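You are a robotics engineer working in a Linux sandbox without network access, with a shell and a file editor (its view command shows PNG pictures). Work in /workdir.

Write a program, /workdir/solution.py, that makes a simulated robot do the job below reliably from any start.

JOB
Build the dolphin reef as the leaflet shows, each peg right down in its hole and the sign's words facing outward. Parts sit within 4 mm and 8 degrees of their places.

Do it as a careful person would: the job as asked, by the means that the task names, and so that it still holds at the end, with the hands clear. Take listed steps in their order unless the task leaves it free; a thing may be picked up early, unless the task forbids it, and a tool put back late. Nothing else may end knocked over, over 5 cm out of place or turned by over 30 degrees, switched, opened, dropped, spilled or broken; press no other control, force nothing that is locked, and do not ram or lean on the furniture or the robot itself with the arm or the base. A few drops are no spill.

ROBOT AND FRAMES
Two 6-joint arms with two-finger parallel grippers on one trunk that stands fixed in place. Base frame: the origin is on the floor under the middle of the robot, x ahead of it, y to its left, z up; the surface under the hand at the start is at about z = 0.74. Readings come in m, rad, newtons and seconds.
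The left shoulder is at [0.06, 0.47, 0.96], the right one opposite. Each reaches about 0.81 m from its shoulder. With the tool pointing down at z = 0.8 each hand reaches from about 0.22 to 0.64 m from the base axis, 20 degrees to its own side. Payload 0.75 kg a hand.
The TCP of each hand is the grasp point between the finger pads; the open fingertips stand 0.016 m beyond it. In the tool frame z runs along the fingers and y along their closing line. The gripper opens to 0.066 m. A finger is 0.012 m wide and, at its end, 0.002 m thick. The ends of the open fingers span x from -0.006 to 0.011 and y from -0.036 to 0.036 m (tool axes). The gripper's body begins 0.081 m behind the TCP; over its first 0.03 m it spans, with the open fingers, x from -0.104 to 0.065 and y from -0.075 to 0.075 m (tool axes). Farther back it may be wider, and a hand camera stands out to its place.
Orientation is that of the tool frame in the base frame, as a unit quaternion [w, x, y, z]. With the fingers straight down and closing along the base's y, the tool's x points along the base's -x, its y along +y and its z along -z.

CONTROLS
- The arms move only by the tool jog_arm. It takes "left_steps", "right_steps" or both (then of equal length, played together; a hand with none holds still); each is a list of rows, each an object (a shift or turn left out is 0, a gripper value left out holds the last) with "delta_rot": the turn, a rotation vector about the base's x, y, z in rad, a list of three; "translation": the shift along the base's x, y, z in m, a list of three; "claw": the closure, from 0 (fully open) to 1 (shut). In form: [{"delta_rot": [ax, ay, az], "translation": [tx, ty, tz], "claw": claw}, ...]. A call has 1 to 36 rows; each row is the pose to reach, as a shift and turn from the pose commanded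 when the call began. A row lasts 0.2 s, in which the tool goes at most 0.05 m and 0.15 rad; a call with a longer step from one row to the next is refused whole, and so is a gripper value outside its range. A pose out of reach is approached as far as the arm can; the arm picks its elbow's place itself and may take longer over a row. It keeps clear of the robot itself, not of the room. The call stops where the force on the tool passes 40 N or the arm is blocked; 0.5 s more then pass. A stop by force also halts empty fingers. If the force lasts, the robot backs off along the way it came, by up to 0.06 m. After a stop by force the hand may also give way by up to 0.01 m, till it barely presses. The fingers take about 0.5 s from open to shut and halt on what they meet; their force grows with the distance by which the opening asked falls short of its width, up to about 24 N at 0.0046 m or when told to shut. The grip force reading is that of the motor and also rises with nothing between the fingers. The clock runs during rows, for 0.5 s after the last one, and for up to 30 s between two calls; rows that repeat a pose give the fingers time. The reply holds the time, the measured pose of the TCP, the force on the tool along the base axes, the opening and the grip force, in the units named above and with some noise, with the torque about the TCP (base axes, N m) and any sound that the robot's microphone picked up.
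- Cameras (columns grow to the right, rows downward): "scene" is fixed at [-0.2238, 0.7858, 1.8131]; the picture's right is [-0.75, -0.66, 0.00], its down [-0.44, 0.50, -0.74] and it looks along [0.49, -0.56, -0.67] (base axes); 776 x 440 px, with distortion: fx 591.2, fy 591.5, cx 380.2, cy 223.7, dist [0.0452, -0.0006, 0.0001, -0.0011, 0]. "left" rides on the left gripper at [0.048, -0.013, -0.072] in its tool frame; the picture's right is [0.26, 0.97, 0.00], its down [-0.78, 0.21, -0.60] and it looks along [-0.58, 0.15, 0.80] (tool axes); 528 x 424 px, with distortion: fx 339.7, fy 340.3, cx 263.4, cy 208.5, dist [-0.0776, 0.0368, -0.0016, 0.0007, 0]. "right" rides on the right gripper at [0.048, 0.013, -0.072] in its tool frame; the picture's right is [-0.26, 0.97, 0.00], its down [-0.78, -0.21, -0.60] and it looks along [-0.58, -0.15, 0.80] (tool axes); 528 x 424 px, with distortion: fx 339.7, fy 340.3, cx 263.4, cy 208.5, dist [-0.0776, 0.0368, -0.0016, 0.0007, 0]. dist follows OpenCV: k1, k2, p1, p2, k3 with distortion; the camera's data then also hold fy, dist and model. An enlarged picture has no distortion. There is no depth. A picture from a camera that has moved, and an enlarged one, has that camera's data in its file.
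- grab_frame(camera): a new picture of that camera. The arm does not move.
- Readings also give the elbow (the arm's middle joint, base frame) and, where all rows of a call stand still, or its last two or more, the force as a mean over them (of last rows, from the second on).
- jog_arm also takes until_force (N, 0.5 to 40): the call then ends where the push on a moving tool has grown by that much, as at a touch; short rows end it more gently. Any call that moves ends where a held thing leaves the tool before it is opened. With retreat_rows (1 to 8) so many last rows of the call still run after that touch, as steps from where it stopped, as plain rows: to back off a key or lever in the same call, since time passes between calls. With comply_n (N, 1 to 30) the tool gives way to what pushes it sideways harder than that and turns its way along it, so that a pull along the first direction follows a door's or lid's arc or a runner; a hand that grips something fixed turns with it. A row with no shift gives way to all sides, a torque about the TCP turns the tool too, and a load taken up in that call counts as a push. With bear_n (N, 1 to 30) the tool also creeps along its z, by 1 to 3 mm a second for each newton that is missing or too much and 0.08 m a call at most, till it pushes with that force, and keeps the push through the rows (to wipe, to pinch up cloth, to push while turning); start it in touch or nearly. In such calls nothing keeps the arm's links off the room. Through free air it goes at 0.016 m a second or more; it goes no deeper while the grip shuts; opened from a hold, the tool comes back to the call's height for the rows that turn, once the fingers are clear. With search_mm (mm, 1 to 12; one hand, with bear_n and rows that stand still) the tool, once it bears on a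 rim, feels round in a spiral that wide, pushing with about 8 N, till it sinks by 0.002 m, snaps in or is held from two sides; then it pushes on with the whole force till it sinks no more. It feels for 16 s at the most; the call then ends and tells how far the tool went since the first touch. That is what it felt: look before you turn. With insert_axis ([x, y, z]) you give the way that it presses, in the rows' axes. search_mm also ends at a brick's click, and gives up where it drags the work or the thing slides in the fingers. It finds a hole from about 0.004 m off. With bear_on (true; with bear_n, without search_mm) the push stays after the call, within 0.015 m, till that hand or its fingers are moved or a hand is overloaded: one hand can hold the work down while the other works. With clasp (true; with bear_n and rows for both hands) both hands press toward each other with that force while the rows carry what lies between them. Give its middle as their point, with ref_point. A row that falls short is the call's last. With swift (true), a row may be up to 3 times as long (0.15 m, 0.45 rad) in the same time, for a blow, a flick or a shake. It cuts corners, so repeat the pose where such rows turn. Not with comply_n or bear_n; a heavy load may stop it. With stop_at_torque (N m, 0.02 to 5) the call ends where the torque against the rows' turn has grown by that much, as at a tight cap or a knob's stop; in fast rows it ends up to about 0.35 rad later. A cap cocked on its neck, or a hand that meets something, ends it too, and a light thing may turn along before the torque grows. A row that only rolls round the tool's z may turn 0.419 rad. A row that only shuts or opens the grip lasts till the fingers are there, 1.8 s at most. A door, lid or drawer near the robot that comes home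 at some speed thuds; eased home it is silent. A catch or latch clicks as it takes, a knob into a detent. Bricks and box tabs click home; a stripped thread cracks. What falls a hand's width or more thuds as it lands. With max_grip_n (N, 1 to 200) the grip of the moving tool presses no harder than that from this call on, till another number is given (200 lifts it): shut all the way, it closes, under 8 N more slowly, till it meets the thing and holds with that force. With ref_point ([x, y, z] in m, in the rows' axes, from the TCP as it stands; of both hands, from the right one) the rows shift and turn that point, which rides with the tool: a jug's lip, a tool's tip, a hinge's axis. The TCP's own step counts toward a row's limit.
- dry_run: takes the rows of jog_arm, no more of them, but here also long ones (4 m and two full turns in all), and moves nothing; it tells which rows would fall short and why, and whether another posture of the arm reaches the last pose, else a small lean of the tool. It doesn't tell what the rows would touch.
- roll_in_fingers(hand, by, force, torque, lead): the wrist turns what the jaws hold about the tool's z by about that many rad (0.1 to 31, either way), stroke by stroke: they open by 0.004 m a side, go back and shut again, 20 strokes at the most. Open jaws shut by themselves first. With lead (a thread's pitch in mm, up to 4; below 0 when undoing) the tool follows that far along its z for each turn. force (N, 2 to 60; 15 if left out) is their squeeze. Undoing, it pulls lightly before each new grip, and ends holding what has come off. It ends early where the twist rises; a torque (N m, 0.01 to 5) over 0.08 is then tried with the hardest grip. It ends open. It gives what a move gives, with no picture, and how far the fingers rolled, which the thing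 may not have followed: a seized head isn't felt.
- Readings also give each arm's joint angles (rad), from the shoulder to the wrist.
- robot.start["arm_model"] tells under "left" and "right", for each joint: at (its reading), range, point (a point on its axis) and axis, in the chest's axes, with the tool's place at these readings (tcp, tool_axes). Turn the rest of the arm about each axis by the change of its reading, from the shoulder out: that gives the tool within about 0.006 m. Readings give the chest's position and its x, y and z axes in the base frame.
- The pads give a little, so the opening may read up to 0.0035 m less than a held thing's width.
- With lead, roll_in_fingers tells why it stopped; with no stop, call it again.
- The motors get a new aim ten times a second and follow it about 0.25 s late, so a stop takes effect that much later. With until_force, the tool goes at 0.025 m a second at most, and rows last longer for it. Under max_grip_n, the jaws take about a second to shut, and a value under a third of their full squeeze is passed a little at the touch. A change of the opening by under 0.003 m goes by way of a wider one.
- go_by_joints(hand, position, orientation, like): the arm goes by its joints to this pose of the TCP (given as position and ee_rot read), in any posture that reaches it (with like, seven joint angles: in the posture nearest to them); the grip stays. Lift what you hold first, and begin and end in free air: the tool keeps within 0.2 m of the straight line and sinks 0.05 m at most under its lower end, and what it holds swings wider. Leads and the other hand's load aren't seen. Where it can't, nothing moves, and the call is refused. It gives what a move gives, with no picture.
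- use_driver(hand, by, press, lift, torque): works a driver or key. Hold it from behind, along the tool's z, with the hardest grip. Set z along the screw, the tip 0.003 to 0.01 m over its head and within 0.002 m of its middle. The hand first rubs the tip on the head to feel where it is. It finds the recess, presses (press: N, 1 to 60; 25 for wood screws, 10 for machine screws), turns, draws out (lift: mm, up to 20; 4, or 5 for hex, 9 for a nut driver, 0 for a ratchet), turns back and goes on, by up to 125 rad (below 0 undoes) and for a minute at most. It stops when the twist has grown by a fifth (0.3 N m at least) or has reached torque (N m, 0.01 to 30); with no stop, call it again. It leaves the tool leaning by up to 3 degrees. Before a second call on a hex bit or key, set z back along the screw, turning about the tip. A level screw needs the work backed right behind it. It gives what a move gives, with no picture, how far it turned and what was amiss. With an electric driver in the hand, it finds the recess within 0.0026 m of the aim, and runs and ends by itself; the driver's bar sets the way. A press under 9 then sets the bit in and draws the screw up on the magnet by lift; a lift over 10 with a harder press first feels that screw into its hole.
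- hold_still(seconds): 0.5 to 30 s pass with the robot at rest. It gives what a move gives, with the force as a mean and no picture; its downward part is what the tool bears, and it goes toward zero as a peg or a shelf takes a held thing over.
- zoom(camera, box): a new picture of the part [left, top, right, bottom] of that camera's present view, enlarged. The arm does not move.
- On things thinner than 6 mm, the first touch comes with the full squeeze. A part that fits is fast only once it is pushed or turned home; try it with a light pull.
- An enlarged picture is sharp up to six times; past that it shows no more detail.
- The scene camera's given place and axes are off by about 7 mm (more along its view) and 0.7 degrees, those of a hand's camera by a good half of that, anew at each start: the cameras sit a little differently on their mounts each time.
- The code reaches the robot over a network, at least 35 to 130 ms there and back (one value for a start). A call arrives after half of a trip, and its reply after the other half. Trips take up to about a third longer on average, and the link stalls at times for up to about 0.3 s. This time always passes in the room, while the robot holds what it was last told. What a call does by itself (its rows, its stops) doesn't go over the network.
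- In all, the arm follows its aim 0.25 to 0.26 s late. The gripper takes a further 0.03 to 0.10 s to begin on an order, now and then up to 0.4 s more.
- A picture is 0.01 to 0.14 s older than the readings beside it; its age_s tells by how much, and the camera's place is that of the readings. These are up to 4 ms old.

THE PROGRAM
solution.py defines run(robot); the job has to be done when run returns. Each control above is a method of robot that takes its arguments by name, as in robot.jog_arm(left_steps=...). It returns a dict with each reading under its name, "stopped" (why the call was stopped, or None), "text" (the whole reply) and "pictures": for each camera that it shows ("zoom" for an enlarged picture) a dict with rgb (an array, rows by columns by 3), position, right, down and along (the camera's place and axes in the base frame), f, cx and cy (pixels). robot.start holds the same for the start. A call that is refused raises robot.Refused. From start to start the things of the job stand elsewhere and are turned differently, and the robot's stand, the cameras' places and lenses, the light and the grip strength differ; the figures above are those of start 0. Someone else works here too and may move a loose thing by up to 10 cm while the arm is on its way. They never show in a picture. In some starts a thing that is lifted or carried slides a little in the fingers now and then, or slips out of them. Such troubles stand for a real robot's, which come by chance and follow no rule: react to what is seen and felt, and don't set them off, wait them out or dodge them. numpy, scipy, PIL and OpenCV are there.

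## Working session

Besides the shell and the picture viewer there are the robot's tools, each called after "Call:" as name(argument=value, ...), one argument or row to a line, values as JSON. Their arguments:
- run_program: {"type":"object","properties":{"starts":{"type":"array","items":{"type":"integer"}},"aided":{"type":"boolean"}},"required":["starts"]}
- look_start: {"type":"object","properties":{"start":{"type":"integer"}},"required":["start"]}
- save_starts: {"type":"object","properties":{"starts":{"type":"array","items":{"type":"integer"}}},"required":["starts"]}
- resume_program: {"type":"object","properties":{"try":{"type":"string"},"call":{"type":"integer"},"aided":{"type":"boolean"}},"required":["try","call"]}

Start 0 reads:
time_s: 0.0
left_position: [0.3381, 0.1048, 1.0268]
left_ee_rot: [-0.004, 0.001, 1.0, 0.005]
left_force: [1.5, -0.2, 0.6]
left_wrist_torque: [0.02, 0.01, -0.01]
left_opening: 0.0659
left_finger_force: 0.1
left_joint angles: [0.92, 0.36, 0.0, 1.187, 0.0, 1.607, 0.918]
left_elbow: [0.1581, 0.342, 1.2202]
right_position: [0.313, -0.1659, 1.062]
right_ee_rot: [-0.003, 0.0, 1.0, -0.004]
right_force: [-0.6, -0.6, -0.2]
right_wrist_torque: [0.05, -0.01, 0.01]
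right_opening: 0.0659
right_finger_force: 0.1
right_joint angles: [0.878, 0.131, 0.0, 1.4, 0.0, 1.621, 0.876]
right_elbow: [0.1229, -0.3938, 1.25]
chest position: [0.0, -0.0001, 0.9599]
chest axes: [[1.0, -0.0002, 0.0], [0.0002, 1.0, 0.0], [0.0, 0.0, 1.0]]
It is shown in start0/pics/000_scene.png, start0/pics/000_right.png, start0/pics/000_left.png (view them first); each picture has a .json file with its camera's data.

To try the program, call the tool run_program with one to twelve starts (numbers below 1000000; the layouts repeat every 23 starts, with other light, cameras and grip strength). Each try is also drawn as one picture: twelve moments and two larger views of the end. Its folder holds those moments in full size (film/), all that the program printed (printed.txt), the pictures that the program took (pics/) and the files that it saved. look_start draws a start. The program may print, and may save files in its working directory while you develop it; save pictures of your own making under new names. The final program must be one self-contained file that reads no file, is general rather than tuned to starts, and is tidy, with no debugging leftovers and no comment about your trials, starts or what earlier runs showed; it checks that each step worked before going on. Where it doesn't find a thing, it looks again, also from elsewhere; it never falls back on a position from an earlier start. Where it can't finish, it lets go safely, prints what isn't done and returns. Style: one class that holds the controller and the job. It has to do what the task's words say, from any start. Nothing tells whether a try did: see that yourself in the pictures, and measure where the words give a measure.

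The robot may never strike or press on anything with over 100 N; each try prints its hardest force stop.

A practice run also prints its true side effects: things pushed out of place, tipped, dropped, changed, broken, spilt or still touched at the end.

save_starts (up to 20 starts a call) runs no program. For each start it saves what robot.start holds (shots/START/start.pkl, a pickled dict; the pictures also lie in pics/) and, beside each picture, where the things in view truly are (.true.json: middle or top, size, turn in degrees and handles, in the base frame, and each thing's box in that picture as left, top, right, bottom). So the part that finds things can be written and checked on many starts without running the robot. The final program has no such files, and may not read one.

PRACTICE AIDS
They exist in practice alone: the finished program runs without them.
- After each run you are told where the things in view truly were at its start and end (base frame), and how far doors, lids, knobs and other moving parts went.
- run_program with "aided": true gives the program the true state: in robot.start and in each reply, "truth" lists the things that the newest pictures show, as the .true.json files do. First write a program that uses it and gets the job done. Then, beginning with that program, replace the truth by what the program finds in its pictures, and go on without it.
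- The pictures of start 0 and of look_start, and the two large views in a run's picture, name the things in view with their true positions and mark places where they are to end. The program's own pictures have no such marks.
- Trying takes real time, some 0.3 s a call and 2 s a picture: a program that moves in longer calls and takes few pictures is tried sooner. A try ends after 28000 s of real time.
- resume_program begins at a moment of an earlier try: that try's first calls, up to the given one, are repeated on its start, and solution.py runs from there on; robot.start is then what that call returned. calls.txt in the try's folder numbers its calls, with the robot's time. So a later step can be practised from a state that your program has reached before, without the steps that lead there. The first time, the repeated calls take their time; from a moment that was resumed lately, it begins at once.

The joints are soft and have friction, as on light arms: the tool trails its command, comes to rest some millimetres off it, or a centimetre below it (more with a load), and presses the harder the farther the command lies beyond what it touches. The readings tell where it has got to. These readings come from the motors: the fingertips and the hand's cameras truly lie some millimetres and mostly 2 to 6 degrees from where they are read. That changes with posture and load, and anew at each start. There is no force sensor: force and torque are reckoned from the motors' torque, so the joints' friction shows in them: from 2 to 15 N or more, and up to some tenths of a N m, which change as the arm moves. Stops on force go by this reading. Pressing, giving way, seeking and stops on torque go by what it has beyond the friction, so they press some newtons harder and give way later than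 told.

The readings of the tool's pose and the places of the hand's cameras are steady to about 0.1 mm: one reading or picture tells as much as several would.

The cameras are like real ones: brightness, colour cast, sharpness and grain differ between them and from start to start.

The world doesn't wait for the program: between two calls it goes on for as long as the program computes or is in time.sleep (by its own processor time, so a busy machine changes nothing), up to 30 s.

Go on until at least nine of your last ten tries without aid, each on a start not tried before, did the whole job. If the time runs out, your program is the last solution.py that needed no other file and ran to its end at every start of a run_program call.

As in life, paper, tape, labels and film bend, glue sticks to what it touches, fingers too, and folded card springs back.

```bash
cd /workdir; ls -laR . | head -60; cat start0/pics/*.json; nproc; free -g; python3 -c "import cv2, scipy, numpy; print(cv2.__version__, scipy.__version__, numpy.__version__)"
```

```text
.:
total 16
drwxr-xr-x  4 agent agent 4096 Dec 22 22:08 .
drwxr-xr-x 22 root  root  4096 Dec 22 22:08 ..
drwxr-xr-x  2 agent agent 4096 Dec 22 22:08 pics
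drwxr-xr-x  3 agent agent 4096 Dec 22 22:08 start0

./pics:
total 8
drwxr-xr-x 2 agent agent 4096 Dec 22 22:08 .
drwxr-xr-x 4 agent agent 4096 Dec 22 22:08 ..

./start0:
total 12
drwxr-xr-x 3 agent agent 4096 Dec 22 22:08 .
drwxr-xr-x 4 agent agent 4096 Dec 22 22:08 ..
drwxr-xr-x 2 agent agent 4096 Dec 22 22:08 pics

./start0/pics:
total 1100
drwxr-xr-x 2 agent agent   4096 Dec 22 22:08 .
drwxr-xr-x 3 agent agent   4096 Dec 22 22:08 ..
-rw-r--r-- 1 agent agent    275 Jan  1  1970 000_left.json
-rw-r--r-- 1 agent agent 295971 Jan  1  1970 000_left.png
-rw-r--r-- 1 agent agent    279 Jan  1  1970 000_right.json
-rw-r--r-- 1 agent agent 349893 Jan  1  1970 000_right.png
-rw-r--r-- 1 agent agent    279 Jan  1  1970 000_scene.json
-rw-r--r-- 1 agent agent 453155 Jan  1  1970 000_scene.png
{"position": [0.2895, 0.0921, 1.0982], "right": [-0.2555, 0.9667, 0.0129], "down": [0.7809, 0.1985, 0.5923], "along": [0.57, 0.1614, -0.8056], "f": 339.7, "cx": 263.4, "cy": 208.5, "fy": 340.3, "dist": [-0.0776, 0.0368, -0.0016, 0.0007, 0], "model": "radial", "age_s": 0.026}{"position": [0.2657, -0.1513, 1.1344], "right": [0.2547, 0.967, -0.0094], "down": [0.7798, -0.1996, 0.5934], "along": [0.5719, -0.1585, -0.8048], "f": 339.7, "cx": 263.4, "cy": 208.5, "fy": 340.3, "dist": [-0.0776, 0.0368, -0.0016, 0.0007, 0], "model": "radial", "age_s": 0.025}{"position": [-0.2238, 0.7858, 1.8131], "right": [-0.7516, -0.6596, 0.0], "down": [-0.4421, 0.5039, -0.7421], "along": [0.4894, -0.5578, -0.6703], "f": 591.2, "cx": 380.2, "cy": 223.7, "fy": 591.5, "dist": [0.0452, -0.0006, 0.0001, -0.0011, 0], "model": "radial", "age_s": 0.046}2
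               total        used        free      shared  buff/cache   available
Mem:               3           0           3           0           0           3
Swap:              0           0           0
4.12.0 1.16.1 2.3.5
```

View /workdir/start0/pics/000_scene.png

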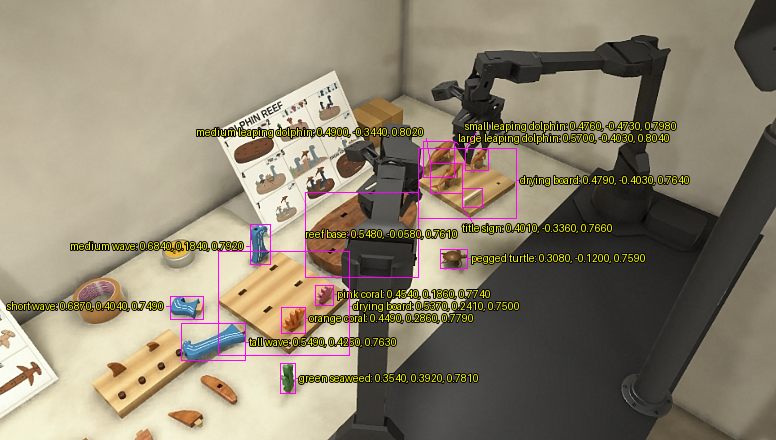

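View /workdir/start0/pics/000_right.png

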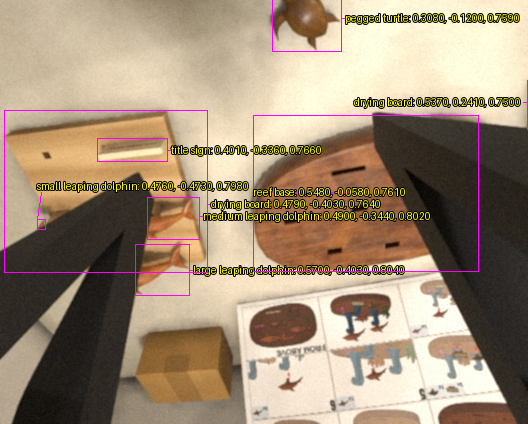

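View /workdir/start0/pics/000_left.png

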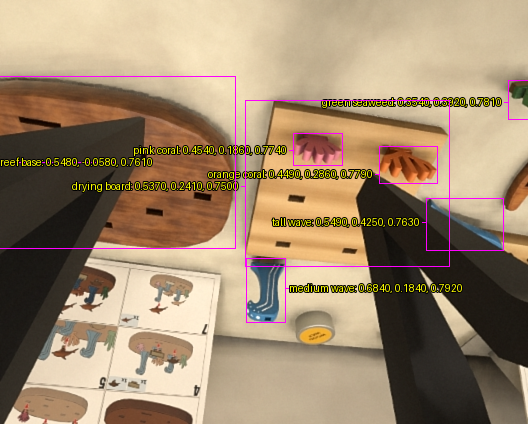

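Call:
save_starts(
  starts=[0,1,2,3,4,5,6,7,8,9,10,11,12,13,14,15,16,17,18,19],
)

```text
shots/0: start.pkl, pics/000_scene.true.json, pics/000_right.true.json, pics/000_left.true.json
shots/1: start.pkl, pics/000_scene.true.json, pics/000_right.true.json, pics/000_left.true.json
shots/2: start.pkl, pics/000_scene.true.json, pics/000_right.true.json, pics/000_left.true.json
shots/3: start.pkl, pics/000_scene.true.json, pics/000_right.true.json, pics/000_left.true.json
shots/4: start.pkl, pics/000_scene.true.json, pics/000_right.true.json, pics/000_left.true.json
shots/5: start.pkl, pics/000_scene.true.json, pics/000_right.true.json, pics/000_left.true.json
shots/6: start.pkl, pics/000_scene.true.json, pics/000_right.true.json, pics/000_left.true.json
shots/7: start.pkl, pics/000_scene.true.json, pics/000_right.true.json, pics/000_left.true.json
shots/8: start.pkl, pics/000_scene.true.json, pics/000_right.true.json, pics/000_left.true.json
shots/9: start.pkl, pics/000_scene.true.json, pics/000_right.true.json, pics/000_left.true.json
shots/10: start.pkl, pics/000_scene.true.json, pics/000_right.true.json, pics/000_left.true.json
shots/11: start.pkl, pics/000_scene.true.json, pics/000_right.true.json, pics/000_left.true.json
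shots/12: start.pkl, pics/000_scene.true.json, pics/000_right.true.json, pics/000_left.true.json
shots/13: start.pkl, pics/000_scene.true.json, pics/000_right.true.json, pics/000_left.true.json
shots/14: start.pkl, pics/000_scene.true.json, pics/000_right.true.json, pics/000_left.true.json
shots/15: start.pkl, pics/000_scene.true.json, pics/000_right.true.json, pics/000_left.true.json
shots/16: start.pkl, pics/000_scene.true.json, pics/000_right.true.json, pics/000_left.true.json
shots/17: start.pkl, pics/000_scene.true.json, pics/000_right.true.json, pics/000_left.true.json
shots/18: start.pkl, pics/000_scene.true.json, pics/000_right.true.json, pics/000_left.true.json
shots/19: start.pkl, pics/000_scene.true.json, pics/000_right.true.json, pics/000_left.true.json
```

Call:
save_starts(
  starts=[20,21,22,23,24,25],
)

```text
shots/20: start.pkl, pics/000_scene.true.json, pics/000_right.true.json, pics/000_left.true.json
shots/21: start.pkl, pics/000_scene.true.json, pics/000_right.true.json, pics/000_left.true.json
shots/22: start.pkl, pics/000_scene.true.json, pics/000_right.true.json, pics/000_left.true.json
shots/23: start.pkl, pics/000_scene.true.json, pics/000_right.true.json, pics/000_left.true.json
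shots/24: start.pkl, pics/000_scene.true.json, pics/000_right.true.json, pics/000_left.true.json
shots/25: start.pkl, pics/000_scene.true.json, pics/000_right.true.json, pics/000_left.true.json
```

```bash
cd /workdir; ls -R shots/0; cat shots/0/pics/000_scene.true.json; echo; python3 -c "
import pickle
d=pickle.load(open('shots/0/start.pkl','rb'))
for k,v in d.items():
    if k=='pictures':
        for c,p in v.items(): print(c,{a:(b.shape if a=='rgb' else b) for a,b in p.items()})
    else: print(k,v)
"; which gcc g++ cc clang; pip list 2>/dev/null
```

```text
shots/0:
pics
start.pkl

shots/0/pics:
000_left.json
000_left.png
000_left.true.json
000_right.json
000_right.png
000_right.true.json
000_scene.json
000_scene.png
000_scene.true.json
{"time_s": 0.0, "things": [{"name": "orange coral", "centre": [0.449, 0.286, 0.779], "size": [0.061, 0.012, 0.065], "yaw": -87.0, "tilt": 0, "foot_top_z": [0.747, 0.812], "box": [281, 307, 305, 333]}, {"name": "pink coral", "centre": [0.454, 0.186, 0.774], "size": [0.049, 0.012, 0.054], "yaw": -87.0, "tilt": 0, "foot_top_z": [0.747, 0.801], "box": [315, 285, 333, 305]}, {"name": "green seaweed", "centre": [0.354, 0.392, 0.781], "size": [0.037, 0.012, 0.082], "yaw": 110.0, "tilt": 0, "foot_top_z": [0.74, 0.822], "box": [280, 363, 295, 393]}, {"name": "tall wave", "centre": [0.549, 0.425, 0.763], "size": [0.058, 0.018, 0.138], "yaw": -5.0, "tilt": 75, "foot_top_z": [0.737, 0.79], "box": [181, 323, 245, 360]}, {"name": "medium wave", "centre": [0.684, 0.184, 0.792], "size": [0.058, 0.018, 0.105], "yaw": -84.0, "tilt": 0, "foot_top_z": [0.74, 0.845], "box": [250, 224, 270, 264]}, {"name": "short wave", "centre": [0.687, 0.404, 0.749], "size": [0.058, 0.018, 0.071], "yaw": -50.0, "tilt": 90, "foot_top_z": [0.74, 0.758], "box": [170, 296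, 203, 319]}, {"name": "pegged turtle", "centre": [0.308, -0.12, 0.759], "size": [0.067, 0.07, 0.038], "yaw": -140.0, "tilt": 0, "foot_top_z": [0.74, 0.778], "box": [440, 249, 467, 268]}, {"name": "title sign", "centre": [0.401, -0.336, 0.766], "size": [0.076, 0.008, 0.039], "yaw": -96.0, "tilt": 0, "foot_top_z": [0.747, 0.786], "box": [462, 188, 482, 207]}, {"name": "large leaping dolphin", "centre": [0.57, -0.403, 0.804], "size": [0.137, 0.061, 0.067], "yaw": -96.0, "tilt": 0, "foot_top_z": [0.77, 0.837], "box": [423, 141, 454, 177]}, {"name": "medium leaping dolphin", "centre": [0.49, -0.344, 0.802], "size": [0.109, 0.049, 0.053], "yaw": -96.0, "tilt": 0, "foot_top_z": [0.775, 0.828], "box": [430, 163, 462, 193]}, {"name": "small leaping dolphin", "centre": [0.476, -0.473, 0.798], "size": [0.084, 0.038, 0.046], "yaw": -96.0, "tilt": 0, "foot_top_z": [0.775, 0.821], "box": [465, 148, 488, 170]}, {"name": "drying board", "centre": [0.537, 0.241, 0.75], "size": [0.2, 0.23, 0.02], "yaw": -87.0, "tilt": 0, "foot_top_z": [0.74, 0.76], "box": [218, 251, 349, 355]}, {"name": "reef base", "centre": [0.548, -0.058, 0.761], "size": [0.336, 0.201, 0.042], "yaw": -90.0, "tilt": 0, "foot_top_z": [0.74, 0.782], "box": [305, 192, 418, 277]}, {"name": "drying board", "centre": [0.479, -0.403, 0.764], "size": [0.2, 0.23, 0.048], "yaw": -96.0, "tilt": 0, "foot_top_z": [0.74, 0.788], "box": [418, 148, 516, 218]}]}
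stopped None
text time_s: 0.0
left_position: [0.3381, 0.1048, 1.0268]
left_ee_rot: [-0.004, 0.001, 1.0, 0.005]
left_force: [1.5, -0.2, 0.6]
left_wrist_torque: [0.02, 0.01, -0.01]
left_opening: 0.0659
left_finger_force: 0.1
left_joint angles: [0.92, 0.36, 0.0, 1.187, 0.0, 1.607, 0.918]
left_elbow: [0.1581, 0.342, 1.2202]
right_position: [0.313, -0.1659, 1.062]
right_ee_rot: [-0.003, 0.0, 1.0, -0.004]
right_force: [-0.6, -0.6, -0.2]
right_wrist_torque: [0.05, -0.01, 0.01]
right_opening: 0.0659
right_finger_force: 0.1
right_joint angles: [0.878, 0.131, 0.0, 1.4, 0.0, 1.621, 0.876]
right_elbow: [0.1229, -0.3938, 1.25]
chest position: [0.0, -0.0001, 0.9599]
chest axes: [[1.0, -0.0002, 0.0], [0.0002, 1.0, 0.0], [0.0, 0.0, 1.0]]
time_s 0.0
left_position [0.3381, 0.1048, 1.0268]
left_ee_rot [-0.004, 0.001, 1.0, 0.005]
left_force [1.5, -0.2, 0.6]
left_wrist_torque [0.02, 0.01, -0.01]
left_opening 0.0659
left_finger_force 0.1
left_joint angles [0.92, 0.36, 0.0, 1.187, 0.0, 1.607, 0.918]
left_elbow [0.1581, 0.342, 1.2202]
right_position [0.313, -0.1659, 1.062]
right_ee_rot [-0.003, 0.0, 1.0, -0.004]
right_force [-0.6, -0.6, -0.2]
right_wrist_torque [0.05, -0.01, 0.01]
right_opening 0.0659
right_finger_force 0.1
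right_joint angles [0.878, 0.131, 0.0, 1.4, 0.0, 1.621, 0.876]
right_elbow [0.1229, -0.3938, 1.25]
chest position [0.0, -0.0001, 0.9599]
chest axes [[1.0, -0.0002, 0.0], [0.0002, 1.0, 0.0], [0.0, 0.0, 1.0]]
scene {'position': array([-0.2238,  0.7858,  1.8131]), 'right': array([-0.7516, -0.6596,  0.    ]), 'down': array([-0.4421,  0.5039, -0.7421]), 'along': array([ 0.4894, -0.5578, -0.6703]), 'f': 591.2, 'cx': 380.2, 'cy': 223.7, 'fy': 591.5, 'dist': array([ 0.0452, -0.0006,  0.0001, -0.0011,  0.    ]), 'model': 'radial', 'age_s': 0.046, 'rgb': (440, 776, 3)}
right {'position': array([ 0.2657, -0.1513,  1.1344]), 'right': array([ 0.2547,  0.967 , -0.0094]), 'down': array([ 0.7798, -0.1996,  0.5934]), 'along': array([ 0.5719, -0.1585, -0.8048]), 'f': 339.7, 'cx': 263.4, 'cy': 208.5, 'fy': 340.3, 'dist': array([-0.0776,  0.0368, -0.0016,  0.0007,  0.    ]), 'model': 'radial', 'age_s': 0.025, 'rgb': (424, 528, 3)}
left {'position': array([0.2895, 0.0921, 1.0982]), 'right': array([-0.2555,  0.9667,  0.0129]), 'down': array([0.7809, 0.1985, 0.5923]), 'along': array([ 0.57  ,  0.1614, -0.8056]), 'f': 339.7, 'cx': 263.4, 'cy': 208.5, 'fy': 340.3, 'dist': array([-0.0776,  0.0368, -0.0016,  0.0007,  0.    ]), 'model': 'radial', 'age_s': 0.026, 'rgb': (424, 528, 3)}
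arm_model {'left': {'at': [0.91944, 0.36041, 0.00017, 1.18735, 0.0007, 1.60745, 0.91752], 'range': [[-3.05433, 3.05433], [-1.81514, 1.22173], [0.0, 0.0], [0.03491, 3.10669], [-3.05433, 3.05433], [-1.8326, 2.19911], [-3.05433, 3.05433]], 'point': [[0.06, 0.47, -0.048], [0.06, 0.47, 0.0], [0.06, 0.47, 0.0], [0.1579, 0.3415, 0.2597], [0.2791, 0.1825, 0.2643], [0.3397, 0.103, 0.2666], [0.3388, 0.1041, 0.1619]], 'axis': [[0.0, 0.0, -1.0], [0.7953, 0.6062, 0.0], [0.0, 0.0, 0.0], [0.7953, 0.6062, 0.0], [-0.6061, 0.7951, -0.023], [0.7953, 0.6062, -0.0007], [0.0088, -0.0104, 0.9999]], 'slides': [False, False, False, False, False, False, False], 'tcp': [0.3381, 0.1051, 0.0669], 'tool_axes': [[-1.0, 0.0012, 0.008], [0.0013, 0.9999, 0.0104], [-0.008, 0.0104, -0.9999]]}, 'right': {'at': [0.87738, 0.13107, 0.0, 1.39993, -0.00087, 1.62176, 0.87598], 'range': [[-3.05433, 3.05433], [-1.81514, 1.22173], [0.0, 0.0], [0.03491, 3.10669], [-3.05433, 3.05433], [-1.8326, 2.19911], [-3.05433, 3.05433]], 'point': [[0.06, -0.47, -0.0481], [0.06, -0.47, 0.0], [0.06, -0.47, 0.0], [0.1228, -0.3945, 0.2897], [0.2505, -0.2408, 0.2976], [0.3144, -0.1639, 0.3016], [0.3137, -0.1649, 0.1969]], 'axis': [[0.0, 0.0, 1.0], [-0.769, 0.6392, 0.0], [0.0, 0.0, 0.0], [-0.769, 0.6392, 0.0], [0.6387, 0.7684, 0.0399], [-0.769, 0.6392, -0.0008], [-0.0065, -0.0091, -0.9999]], 'slides': [False, False, False, False, False, False, False], 'tcp': [0.3132, -0.1657, 0.1019], 'tool_axes': [[-1.0, -0.0005, 0.0057], [-0.0005, 1.0, -0.0091], [-0.0057, -0.0091, -0.9999]]}}which: no gcc in (/usr/local/sbin:/usr/local/bin:/usr/sbin:/usr/bin:/sbin:/bin)
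which: no g++ in (/usr/local/sbin:/usr/local/bin:/usr/sbin:/usr/bin:/sbin:/bin)
which: no cc in (/usr/local/sbin:/usr/local/bin:/usr/sbin:/usr/bin:/sbin:/bin)
which: no clang in (/usr/local/sbin:/usr/local/bin:/usr/sbin:/usr/bin:/sbin:/bin)
```

```bash
cd /workdir; mkdir -p tmp; python3 -c "
import json,glob
for s in range(26):
    T={}
    for c in ['scene','left','right']:
        for t in json.load(open(f'shots/{s}/pics/000_{c}.true.json'))['things']:
            T[(t['name'],tuple(t['centre']))]=t
    print('---',s)
    for k,t in T.items():
        print('  %-24s'%t['name'],t['centre'],t['size'],t['yaw'],t['tilt'],t['foot_top_z'], {a:b for a,b in t.items() if a not in ('name','centre','size','yaw','tilt','foot_top_z','box')})
" > tmp/truths.txt; head -200 tmp/truths.txt
python3 -c "
from PIL import Image
for g in range(6):
    im=Image.new('RGB',(776*2,440*2))
    for i in range(4):
        im.paste(Image.open(f'shots/{g*4+i}/pics/000_scene.png'),(776*(i%2),440*(i//2)))
    im.save(f'tmp/sc{g}.png')
"
```

```text
--- 0
  orange coral             [0.449, 0.286, 0.779] [0.061, 0.012, 0.065] -87.0 0 [0.747, 0.812] {}
  pink coral               [0.454, 0.186, 0.774] [0.049, 0.012, 0.054] -87.0 0 [0.747, 0.801] {}
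  green seaweed            [0.354, 0.392, 0.781] [0.037, 0.012, 0.082] 110.0 0 [0.74, 0.822] {}
  tall wave                [0.549, 0.425, 0.763] [0.058, 0.018, 0.138] -5.0 75 [0.737, 0.79] {}
  medium wave              [0.684, 0.184, 0.792] [0.058, 0.018, 0.105] -84.0 0 [0.74, 0.845] {}
  short wave               [0.687, 0.404, 0.749] [0.058, 0.018, 0.071] -50.0 90 [0.74, 0.758] {}
  pegged turtle            [0.308, -0.12, 0.759] [0.067, 0.07, 0.038] -140.0 0 [0.74, 0.778] {}
  title sign               [0.401, -0.336, 0.766] [0.076, 0.008, 0.039] -96.0 0 [0.747, 0.786] {}
  large leaping dolphin    [0.57, -0.403, 0.804] [0.137, 0.061, 0.067] -96.0 0 [0.77, 0.837] {}
  medium leaping dolphin   [0.49, -0.344, 0.802] [0.109, 0.049, 0.053] -96.0 0 [0.775, 0.828] {}
  small leaping dolphin    [0.476, -0.473, 0.798] [0.084, 0.038, 0.046] -96.0 0 [0.775, 0.821] {}
  drying board             [0.537, 0.241, 0.75] [0.2, 0.23, 0.02] -87.0 0 [0.74, 0.76] {}
  reef base                [0.548, -0.058, 0.761] [0.336, 0.201, 0.042] -90.0 0 [0.74, 0.782] {}
  drying board             [0.479, -0.403, 0.764] [0.2, 0.23, 0.048] -96.0 0 [0.74, 0.788] {}
--- 1
  orange coral             [0.455, 0.363, 0.779] [0.061, 0.012, 0.065] -94.0 0 [0.747, 0.812] {}
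  pink coral               [0.448, 0.263, 0.774] [0.049, 0.012, 0.054] -94.0 0 [0.747, 0.801] {}
  green seaweed            [0.364, 0.279, 0.781] [0.037, 0.012, 0.082] -57.0 0 [0.74, 0.822] {}
  tall wave                [0.365, 0.058, 0.809] [0.058, 0.018, 0.138] -71.0 0 [0.74, 0.878] {}
  medium wave              [0.714, 0.302, 0.792] [0.058, 0.018, 0.105] -110.0 0 [0.74, 0.845] {}
  short wave               [0.669, 0.187, 0.775] [0.058, 0.018, 0.071] 172.0 0 [0.74, 0.811] {}
  pegged turtle            [0.304, -0.399, 0.759] [0.067, 0.07, 0.038] -50.0 0 [0.74, 0.778] {}
  title sign               [0.501, -0.25, 0.766] [0.076, 0.008, 0.039] -95.0 0 [0.747, 0.786] {}
  large leaping dolphin    [0.671, -0.314, 0.804] [0.137, 0.061, 0.067] -95.0 0 [0.77, 0.837] {}
  medium leaping dolphin   [0.59, -0.256, 0.802] [0.109, 0.049, 0.053] -95.0 0 [0.775, 0.828] {}
  small leaping dolphin    [0.579, -0.385, 0.798] [0.084, 0.038, 0.046] -95.0 0 [0.775, 0.821] {}
  reef base                [0.548, -0.008, 0.761] [0.336, 0.201, 0.042] -90.0 0 [0.74, 0.782] {}
  drying board             [0.58, -0.316, 0.764] [0.2, 0.23, 0.048] -95.0 0 [0.74, 0.788] {}
  drying board             [0.537, 0.308, 0.75] [0.2, 0.23, 0.02] -94.0 0 [0.74, 0.76] {}
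--- 2
  orange coral             [0.448, 0.28, 0.779] [0.061, 0.012, 0.065] -88.0 0 [0.747, 0.812] {}
  pink coral               [0.452, 0.18, 0.774] [0.049, 0.012, 0.054] -88.0 0 [0.747, 0.801] {}
  green seaweed            [0.414, 0.385, 0.781] [0.037, 0.012, 0.082] 67.0 0 [0.74, 0.822] {}
  tall wave                [0.588, 0.37, 0.809] [0.058, 0.018, 0.138] 164.0 0 [0.74, 0.878] {}
  medium wave              [0.718, 0.188, 0.792] [0.058, 0.018, 0.105] 13.0 0 [0.74, 0.845] {}
  short wave               [0.752, 0.346, 0.775] [0.058, 0.018, 0.071] -59.0 0 [0.74, 0.811] {}
  pegged turtle            [0.717, -0.383, 0.759] [0.067, 0.07, 0.038] -106.0 0 [0.74, 0.778] {}
  title sign               [0.446, -0.316, 0.766] [0.076, 0.008, 0.039] -106.0 0 [0.747, 0.786] {}
  large leaping dolphin    [0.601, -0.41, 0.804] [0.137, 0.061, 0.067] -106.0 0 [0.77, 0.837] {}
  medium leaping dolphin   [0.533, -0.338, 0.802] [0.109, 0.049, 0.053] -106.0 0 [0.775, 0.828] {}
  small leaping dolphin    [0.497, -0.463, 0.798] [0.084, 0.038, 0.046] -106.0 0 [0.775, 0.821] {}
  side fin                 [0.464, 0.652, 0.748] [0.042, 0.07, 0.016] -90.0 0 [0.74, 0.756] {}
  side fin                 [0.459, 0.567, 0.748] [0.042, 0.07, 0.016] -90.0 0 [0.74, 0.756] {}
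  hinge pin                [0.578, 0.626, 0.761] [0.013, 0.013, 0.032] -90.0 0 [0.745, 0.777] {}
  shark head               [0.554, 0.768, 0.761] [0.106, 0.044, 0.041] -90.0 0 [0.74, 0.781] {}
  hammer snout             [0.459, 0.484, 0.747] [0.025, 0.098, 0.015] -84.0 0 [0.74, 0.755] {}
--- 3
  orange coral             [0.434, 0.335, 0.779] [0.061, 0.012, 0.065] -89.0 0 [0.747, 0.812] {}
  pink coral               [0.435, 0.235, 0.774] [0.049, 0.012, 0.054] -89.0 0 [0.747, 0.801] {}
  green seaweed            [0.582, 0.457, 0.781] [0.037, 0.012, 0.082] 136.0 0 [0.74, 0.822] {}
  tall wave                [0.628, 0.481, 0.78] [0.058, 0.018, 0.138] 91.0 74 [0.732, 0.827] {}
  medium wave              [0.669, 0.191, 0.792] [0.058, 0.018, 0.105] 0.0 0 [0.74, 0.845] {}
  short wave               [0.688, 0.298, 0.775] [0.058, 0.018, 0.071] 122.0 0 [0.74, 0.811] {}
  pegged turtle            [0.717, -0.271, 0.759] [0.067, 0.07, 0.038] -108.0 0 [0.74, 0.778] {}
  title sign               [0.437, -0.316, 0.766] [0.076, 0.008, 0.039] -81.0 0 [0.747, 0.786] {}
  large leaping dolphin    [0.618, -0.337, 0.804] [0.137, 0.061, 0.067] -81.0 0 [0.77, 0.837] {}
  medium leaping dolphin   [0.526, -0.3, 0.802] [0.109, 0.049, 0.053] -81.0 0 [0.775, 0.828] {}
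  small leaping dolphin    [0.546, -0.428, 0.798] [0.084, 0.038, 0.046] -81.0 0 [0.775, 0.821] {}
  reef base                [0.548, -0.008, 0.761] [0.336, 0.201, 0.042] -90.0 0 [0.74, 0.782] {}
  drying board             [0.519, 0.287, 0.75] [0.2, 0.23, 0.02] -89.0 0 [0.74, 0.76] {}
  drying board             [0.53, -0.36, 0.764] [0.2, 0.23, 0.048] -81.0 0 [0.74, 0.788] {}
--- 4
  orange coral             [0.464, 0.231, 0.779] [0.061, 0.012, 0.065] -88.0 0 [0.747, 0.812] {}
  pink coral               [0.468, 0.131, 0.774] [0.049, 0.012, 0.054] -88.0 0 [0.747, 0.801] {}
  green seaweed            [0.57, 0.34, 0.781] [0.037, 0.012, 0.082] -33.0 0 [0.74, 0.822] {}
  tall wave                [0.29, 0.075, 0.809] [0.058, 0.018, 0.138] 43.0 0 [0.74, 0.878] {}
  medium wave              [0.396, -0.026, 0.792] [0.058, 0.018, 0.105] -122.0 0 [0.74, 0.845] {}
  short wave               [0.727, 0.293, 0.775] [0.058, 0.018, 0.071] -13.0 0 [0.74, 0.811] {}
  pegged turtle            [0.264, -0.206, 0.759] [0.067, 0.07, 0.038] 53.0 0 [0.74, 0.778] {}
  title sign               [0.482, -0.406, 0.766] [0.076, 0.008, 0.039] -90.0 0 [0.747, 0.786] {}
  large leaping dolphin    [0.657, -0.455, 0.804] [0.137, 0.061, 0.067] -90.0 0 [0.77, 0.837] {}
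  medium leaping dolphin   [0.572, -0.405, 0.802] [0.109, 0.049, 0.053] -90.0 0 [0.775, 0.828] {}
  small leaping dolphin    [0.571, -0.534, 0.798] [0.084, 0.038, 0.046] -90.0 0 [0.775, 0.821] {}
  drying board             [0.551, 0.184, 0.75] [0.2, 0.23, 0.02] -88.0 0 [0.74, 0.76] {}
  reef base                [0.548, -0.108, 0.761] [0.336, 0.201, 0.042] -90.0 0 [0.74, 0.782] {}
--- 5
  orange coral             [0.463, 0.294, 0.779] [0.061, 0.012, 0.065] -93.0 0 [0.747, 0.812] {}
  pink coral               [0.459, 0.194, 0.774] [0.049, 0.012, 0.054] -93.0 0 [0.747, 0.801] {}
  green seaweed            [0.365, 0.345, 0.781] [0.037, 0.012, 0.082] -145.0 0 [0.74, 0.822] {}
  tall wave                [0.56, 0.434, 0.78] [0.058, 0.018, 0.138] 95.0 74 [0.732, 0.827] {}
  medium wave              [0.302, 0.261, 0.792] [0.058, 0.018, 0.105] 116.0 0 [0.74, 0.845] {}
  short wave               [0.666, 0.393, 0.749] [0.058, 0.018, 0.071] -13.0 90 [0.74, 0.758] {}
  pegged turtle            [0.299, -0.449, 0.759] [0.067, 0.07, 0.038] 98.0 0 [0.74, 0.778] {}
  title sign               [0.414, -0.303, 0.766] [0.076, 0.008, 0.039] -92.0 0 [0.747, 0.786] {}
  large leaping dolphin    [0.588, -0.356, 0.804] [0.137, 0.061, 0.067] -92.0 0 [0.77, 0.837] {}
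  medium leaping dolphin   [0.504, -0.304, 0.802] [0.109, 0.049, 0.053] -92.0 0 [0.775, 0.828] {}
  small leaping dolphin    [0.5, -0.433, 0.798] [0.084, 0.038, 0.046] -92.0 0 [0.775, 0.821] {}
  drying board             [0.497, -0.364, 0.764] [0.2, 0.23, 0.048] -92.0 0 [0.74, 0.788] {}
  drying board             [0.546, 0.241, 0.75] [0.2, 0.23, 0.02] -93.0 0 [0.74, 0.76] {}
  reef base                [0.548, -0.058, 0.761] [0.336, 0.201, 0.042] -90.0 0 [0.74, 0.782] {}
--- 6
  orange coral             [0.454, 0.35, 0.779] [0.061, 0.012, 0.065] -90.0 0 [0.747, 0.812] {}
  pink coral               [0.454, 0.25, 0.774] [0.049, 0.012, 0.054] -90.0 0 [0.747, 0.801] {}
  green seaweed            [0.548, 0.433, 0.781] [0.037, 0.012, 0.082] -76.0 0 [0.74, 0.822] {}
  tall wave                [0.745, 0.257, 0.809] [0.058, 0.018, 0.138] 33.0 0 [0.74, 0.878] {}
  medium wave              [0.709, 0.431, 0.792] [0.058, 0.018, 0.105] 58.0 0 [0.74, 0.845] {}
  short wave               [0.729, 0.324, 0.775] [0.058, 0.018, 0.071] -11.0 0 [0.74, 0.811] {}
  pegged turtle            [0.443, -0.498, 0.759] [0.067, 0.07, 0.038] -92.0 0 [0.74, 0.778] {}
  title sign               [0.43, -0.263, 0.766] [0.076, 0.008, 0.039] -84.0 0 [0.747, 0.786] {}
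  large leaping dolphin    [0.609, -0.293, 0.804] [0.137, 0.061, 0.067] -84.0 0 [0.77, 0.837] {}
  medium leaping dolphin   [0.519, -0.252, 0.802] [0.109, 0.049, 0.053] -84.0 0 [0.775, 0.828] {}
  small leaping dolphin    [0.532, -0.381, 0.798] [0.084, 0.038, 0.046] -84.0 0 [0.775, 0.821] {}
  side fin                 [0.464, 0.702, 0.748] [0.042, 0.07, 0.016] -90.0 0 [0.74, 0.756] {}
  side fin                 [0.459, 0.617, 0.748] [0.042, 0.07, 0.016] -90.0 0 [0.74, 0.756] {}
  hammer snout             [0.459, 0.534, 0.747] [0.025, 0.098, 0.015] -84.0 0 [0.74, 0.755] {}
  hinge pin                [0.578, 0.676, 0.761] [0.013, 0.013, 0.032] -90.0 0 [0.745, 0.777] {}
  shark head               [0.554, 0.818, 0.761] [0.106, 0.044, 0.041] -90.0 0 [0.74, 0.781] {}
--- 7
  orange coral             [0.396, 0.379, 0.779] [0.061, 0.012, 0.065] -98.0 0 [0.747, 0.812] {}
  pink coral               [0.383, 0.279, 0.774] [0.049, 0.012, 0.054] -98.0 0 [0.747, 0.801] {}
  green seaweed            [0.37, 0.082, 0.781] [0.037, 0.012, 0.082] -47.0 0 [0.74, 0.822] {}
  tall wave                [0.535, 0.508, 0.749] [0.058, 0.018, 0.138] -179.0 90 [0.74, 0.758] {}
  medium wave              [0.357, 0.006, 0.792] [0.058, 0.018, 0.105] 144.0 0 [0.74, 0.845] {}
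  short wave               [0.452, 0.186, 0.775] [0.058, 0.018, 0.071] 177.0 0 [0.74, 0.811] {}
  pegged turtle            [0.373, -0.155, 0.759] [0.067, 0.07, 0.038] -68.0 0 [0.74, 0.778] {}
  title sign               [0.444, -0.296, 0.766] [0.076, 0.008, 0.039] -101.0 0 [0.747, 0.786] {}
  large leaping dolphin    [0.607, -0.375, 0.804] [0.137, 0.061, 0.067] -101.0 0 [0.77, 0.837] {}
  medium leaping dolphin   [0.532, -0.31, 0.802] [0.109, 0.049, 0.053] -101.0 0 [0.775, 0.828] {}
  small leaping dolphin    [0.508, -0.438, 0.798] [0.084, 0.038, 0.046] -101.0 0 [0.775, 0.821] {}
  reef base                [0.548, -0.008, 0.761] [0.336, 0.201, 0.042] -90.0 0 [0.74, 0.782] {}
  drying board             [0.516, -0.368, 0.764] [0.2, 0.23, 0.048] -101.0 0 [0.74, 0.788] {}
  drying board             [0.474, 0.318, 0.75] [0.2, 0.23, 0.02] -98.0 0 [0.74, 0.76] {}
--- 8
  orange coral             [0.504, 0.3, 0.779] [0.061, 0.012, 0.065] -90.0 0 [0.747, 0.812] {}
  pink coral               [0.504, 0.2, 0.774] [0.049, 0.012, 0.054] -90.0 0 [0.747, 0.801] {}
  green seaweed            [0.41, 0.101, 0.781] [0.037, 0.012, 0.082] -179.0 0 [0.74, 0.822] {}
  tall wave                [0.773, 0.356, 0.809] [0.058, 0.018, 0.138] -47.0 0 [0.74, 0.878] {}
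  medium wave              [0.754, 0.29, 0.792] [0.058, 0.018, 0.105] 6.0 0 [0.74, 0.845] {}
  short wave               [0.338, 0.335, 0.775] [0.058, 0.018, 0.071] -122.0 0 [0.74, 0.811] {}
  pegged turtle            [0.39, -0.305, 0.759] [0.067, 0.07, 0.038] -134.0 0 [0.74, 0.778] {}
  title sign               [0.519, -0.356, 0.766] [0.076, 0.008, 0.039] -81.0 0 [0.747, 0.786] {}
  large leaping dolphin    [0.699, -0.375, 0.804] [0.137, 0.061, 0.067] -81.0 0 [0.77, 0.837] {}
  medium leaping dolphin   [0.607, -0.34, 0.802] [0.109, 0.049, 0.053] -81.0 0 [0.775, 0.828] {}
  small leaping dolphin    [0.628, -0.468, 0.798] [0.084, 0.038, 0.046] -81.0 0 [0.775, 0.821] {}
  reef base                [0.598, -0.058, 0.761] [0.336, 0.201, 0.042] -90.0 0 [0.74, 0.782] {}
  drying board             [0.589, 0.25, 0.75] [0.2, 0.23, 0.02] -90.0 0 [0.74, 0.76] {}
  drying board             [0.612, -0.4, 0.764] [0.2, 0.23, 0.048] -81.0 0 [0.74, 0.788] {}
--- 9
  orange coral             [0.433, 0.285, 0.779] [0.061, 0.012, 0.065] -91.0 0 [0.747, 0.812] {}
  pink coral               [0.431, 0.184, 0.774] [0.049, 0.012, 0.054] -91.0 0 [0.747, 0.801] {}
  green seaweed            [0.302, 0.276, 0.781] [0.037, 0.012, 0.082] 87.0 0 [0.74, 0.822] {}
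  tall wave                [0.708, 0.31, 0.809] [0.058, 0.018, 0.138] 175.0 0 [0.74, 0.878] {}
  medium wave              [0.476, 0.411, 0.792] [0.058, 0.018, 0.105] -127.0 0 [0.74, 0.845] {}
  short wave               [0.681, 0.242, 0.775] [0.058, 0.018, 0.071] -92.0 0 [0.74, 0.811] {}
  pegged turtle            [0.343, -0.122, 0.759] [0.067, 0.07, 0.038] 157.0 0 [0.74, 0.778] {}
  title sign               [0.461, -0.375, 0.766] [0.076, 0.008, 0.039] -80.0 0 [0.747, 0.786] {}
  large leaping dolphin    [0.642, -0.393, 0.804] [0.137, 0.061, 0.067] -80.0 0 [0.77, 0.837] {}
  medium leaping dolphin   [0.55, -0.358, 0.802] [0.109, 0.049, 0.053] -80.0 0 [0.775, 0.828] {}
  small leaping dolphin    [0.571, -0.486, 0.798] [0.084, 0.038, 0.046] -80.0 0 [0.775, 0.821] {}
  reef base                [0.548, -0.058, 0.761] [0.336, 0.201, 0.042] -90.0 0 [0.74, 0.782] {}
  drying board             [0.517, 0.233, 0.75] [0.2, 0.23, 0.02] -91.0 0 [0.74, 0.76] {}
--- 10
  orange coral             [0.454, 0.3, 0.779] [0.061, 0.012, 0.065] -90.0 0 [0.747, 0.812] {}
  pink coral               [0.454, 0.2, 0.774] [0.049, 0.012, 0.054] -90.0 0 [0.747, 0.801] {}
  green seaweed            [0.507, 0.421, 0.781] [0.037, 0.012, 0.082] 131.0 0 [0.74, 0.822] {}
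  tall wave                [0.673, 0.348, 0.809] [0.058, 0.018, 0.138] 91.0 0 [0.74, 0.878] {}
  medium wave              [0.4, 0.142, 0.792] [0.058, 0.018, 0.105] 102.0 0 [0.74, 0.845] {}
  short wave               [0.364, 0.331, 0.775] [0.058, 0.018, 0.071] -77.0 0 [0.74, 0.811] {}
  pegged turtle            [0.338, -0.031, 0.759] [0.067, 0.07, 0.038] 117.0 0 [0.74, 0.778] {}
  title sign               [0.418, -0.346, 0.766] [0.076, 0.008, 0.039] -98.0 0 [0.747, 0.786] {}
  large leaping dolphin    [0.585, -0.417, 0.804] [0.137, 0.061, 0.067] -98.0 0 [0.77, 0.837] {}
  medium leaping dolphin   [0.508, -0.356, 0.802] [0.109, 0.049, 0.053] -98.0 0 [0.775, 0.828] {}
  reef base                [0.548, -0.058, 0.761] [0.336, 0.201, 0.042] -90.0 0 [0.74, 0.782] {}
  drying board             [0.494, -0.415, 0.764] [0.2, 0.23, 0.048] -98.0 0 [0.74, 0.788] {}
--- 11
  orange coral             [0.399, 0.281, 0.779] [0.061, 0.012, 0.065] -89.0 0 [0.747, 0.812] {}
  pink coral               [0.401, 0.181, 0.774] [0.049, 0.012, 0.054] -89.0 0 [0.747, 0.801] {}
  green seaweed            [0.371, 0.069, 0.781] [0.037, 0.012, 0.082] 89.0 0 [0.74, 0.822] {}
  tall wave                [0.485, 0.405, 0.809] [0.058, 0.018, 0.138] 83.0 0 [0.74, 0.878] {}
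  medium wave              [0.661, 0.241, 0.749] [0.058, 0.018, 0.105] 105.0 90 [0.74, 0.758] {}
  short wave               [0.737, 0.278, 0.775] [0.058, 0.018, 0.071] -56.0 0 [0.74, 0.811] {}
  pegged turtle            [0.354, -0.509, 0.757] [0.067, 0.07, 0.038] -2.0 38 [0.714, 0.8] {}
  title sign               [0.379, -0.32, 0.766] [0.076, 0.008, 0.039] -91.0 0 [0.747, 0.786] {}
  large leaping dolphin    [0.553, -0.371, 0.804] [0.137, 0.061, 0.067] -91.0 0 [0.77, 0.837] {}
  medium leaping dolphin   [0.469, -0.319, 0.802] [0.109, 0.049, 0.053] -91.0 0 [0.775, 0.828] {}
  small leaping dolphin    [0.467, -0.449, 0.798] [0.084, 0.038, 0.046] -91.0 0 [0.775, 0.821] {}
  drying board             [0.463, -0.379, 0.764] [0.2, 0.23, 0.048] -91.0 0 [0.74, 0.788] {}
  drying board             [0.485, 0.233, 0.75] [0.2, 0.23, 0.02] -89.0 0 [0.74, 0.76] {}
  reef base                [0.548, -0.058, 0.761] [0.336, 0.201, 0.042] -90.0 0 [0.74, 0.782] {}
  small taped parcel       [0.839, -0.425, 0.785] [0.15, 0.11, 0.09] -94.0 0 [0.74, 0.83] {}
--- 12
  orange coral             [0.443, 0.279, 0.779] [0.061, 0.012, 0.065] -86.0 0 [0.747, 0.812] {}
  pink coral               [0.45, 0.179, 0.774] [0.049, 0.012, 0.054] -86.0 0 [0.747, 0.801] {}
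  green seaweed            [0.507, 0.412, 0.781] [0.037, 0.012, 0.082] 76.0 0 [0.74, 0.822] {}
  tall wave                [0.409, 0.411, 0.809] [0.058, 0.018, 0.138] -37.0 0 [0.74, 0.878] {}
  medium wave              [0.702, 0.33, 0.792] [0.058, 0.018, 0.105] 101.0 0 [0.74, 0.845] {}
  short wave               [0.677, 0.156, 0.775] [0.058, 0.018, 0.071] -72.0 0 [0.74, 0.811] {}
  pegged turtle            [0.478, -0.504, 0.759] [0.067, 0.07, 0.038] 112.0 0 [0.74, 0.778] {}
  title sign               [0.525, -0.371, 0.766] [0.076, 0.008, 0.039] -83.0 0 [0.747, 0.786] {}
  large leaping dolphin    [0.705, -0.399, 0.804] [0.137, 0.061, 0.067] -83.0 0 [0.77, 0.837] {}
  medium leaping dolphin   [0.615, -0.359, 0.802] [0.109, 0.049, 0.053] -83.0 0 [0.775, 0.828] {}
  small leaping dolphin    [0.629, -0.488, 0.798] [0.084, 0.038, 0.046] -83.0 0 [0.775, 0.821] {}
  reef base                [0.548, -0.058, 0.761] [0.336, 0.201, 0.042] -90.0 0 [0.74, 0.782] {}
  drying board             [0.532, 0.236, 0.75] [0.2, 0.23, 0.02] -86.0 0 [0.74, 0.76] {}
--- 13
  orange coral             [0.437, 0.333, 0.779] [0.061, 0.012, 0.065] -87.0 0 [0.747, 0.812] {}
  pink coral               [0.442, 0.232, 0.774] [0.049, 0.012, 0.054] -87.0 0 [0.747, 0.801] {}
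  green seaweed            [0.686, 0.24, 0.781] [0.037, 0.012, 0.082] 157.0 0 [0.74, 0.822] {}
  tall wave                [0.578, 0.459, 0.809] [0.058, 0.018, 0.138] -48.0 0 [0.74, 0.878] {}
```

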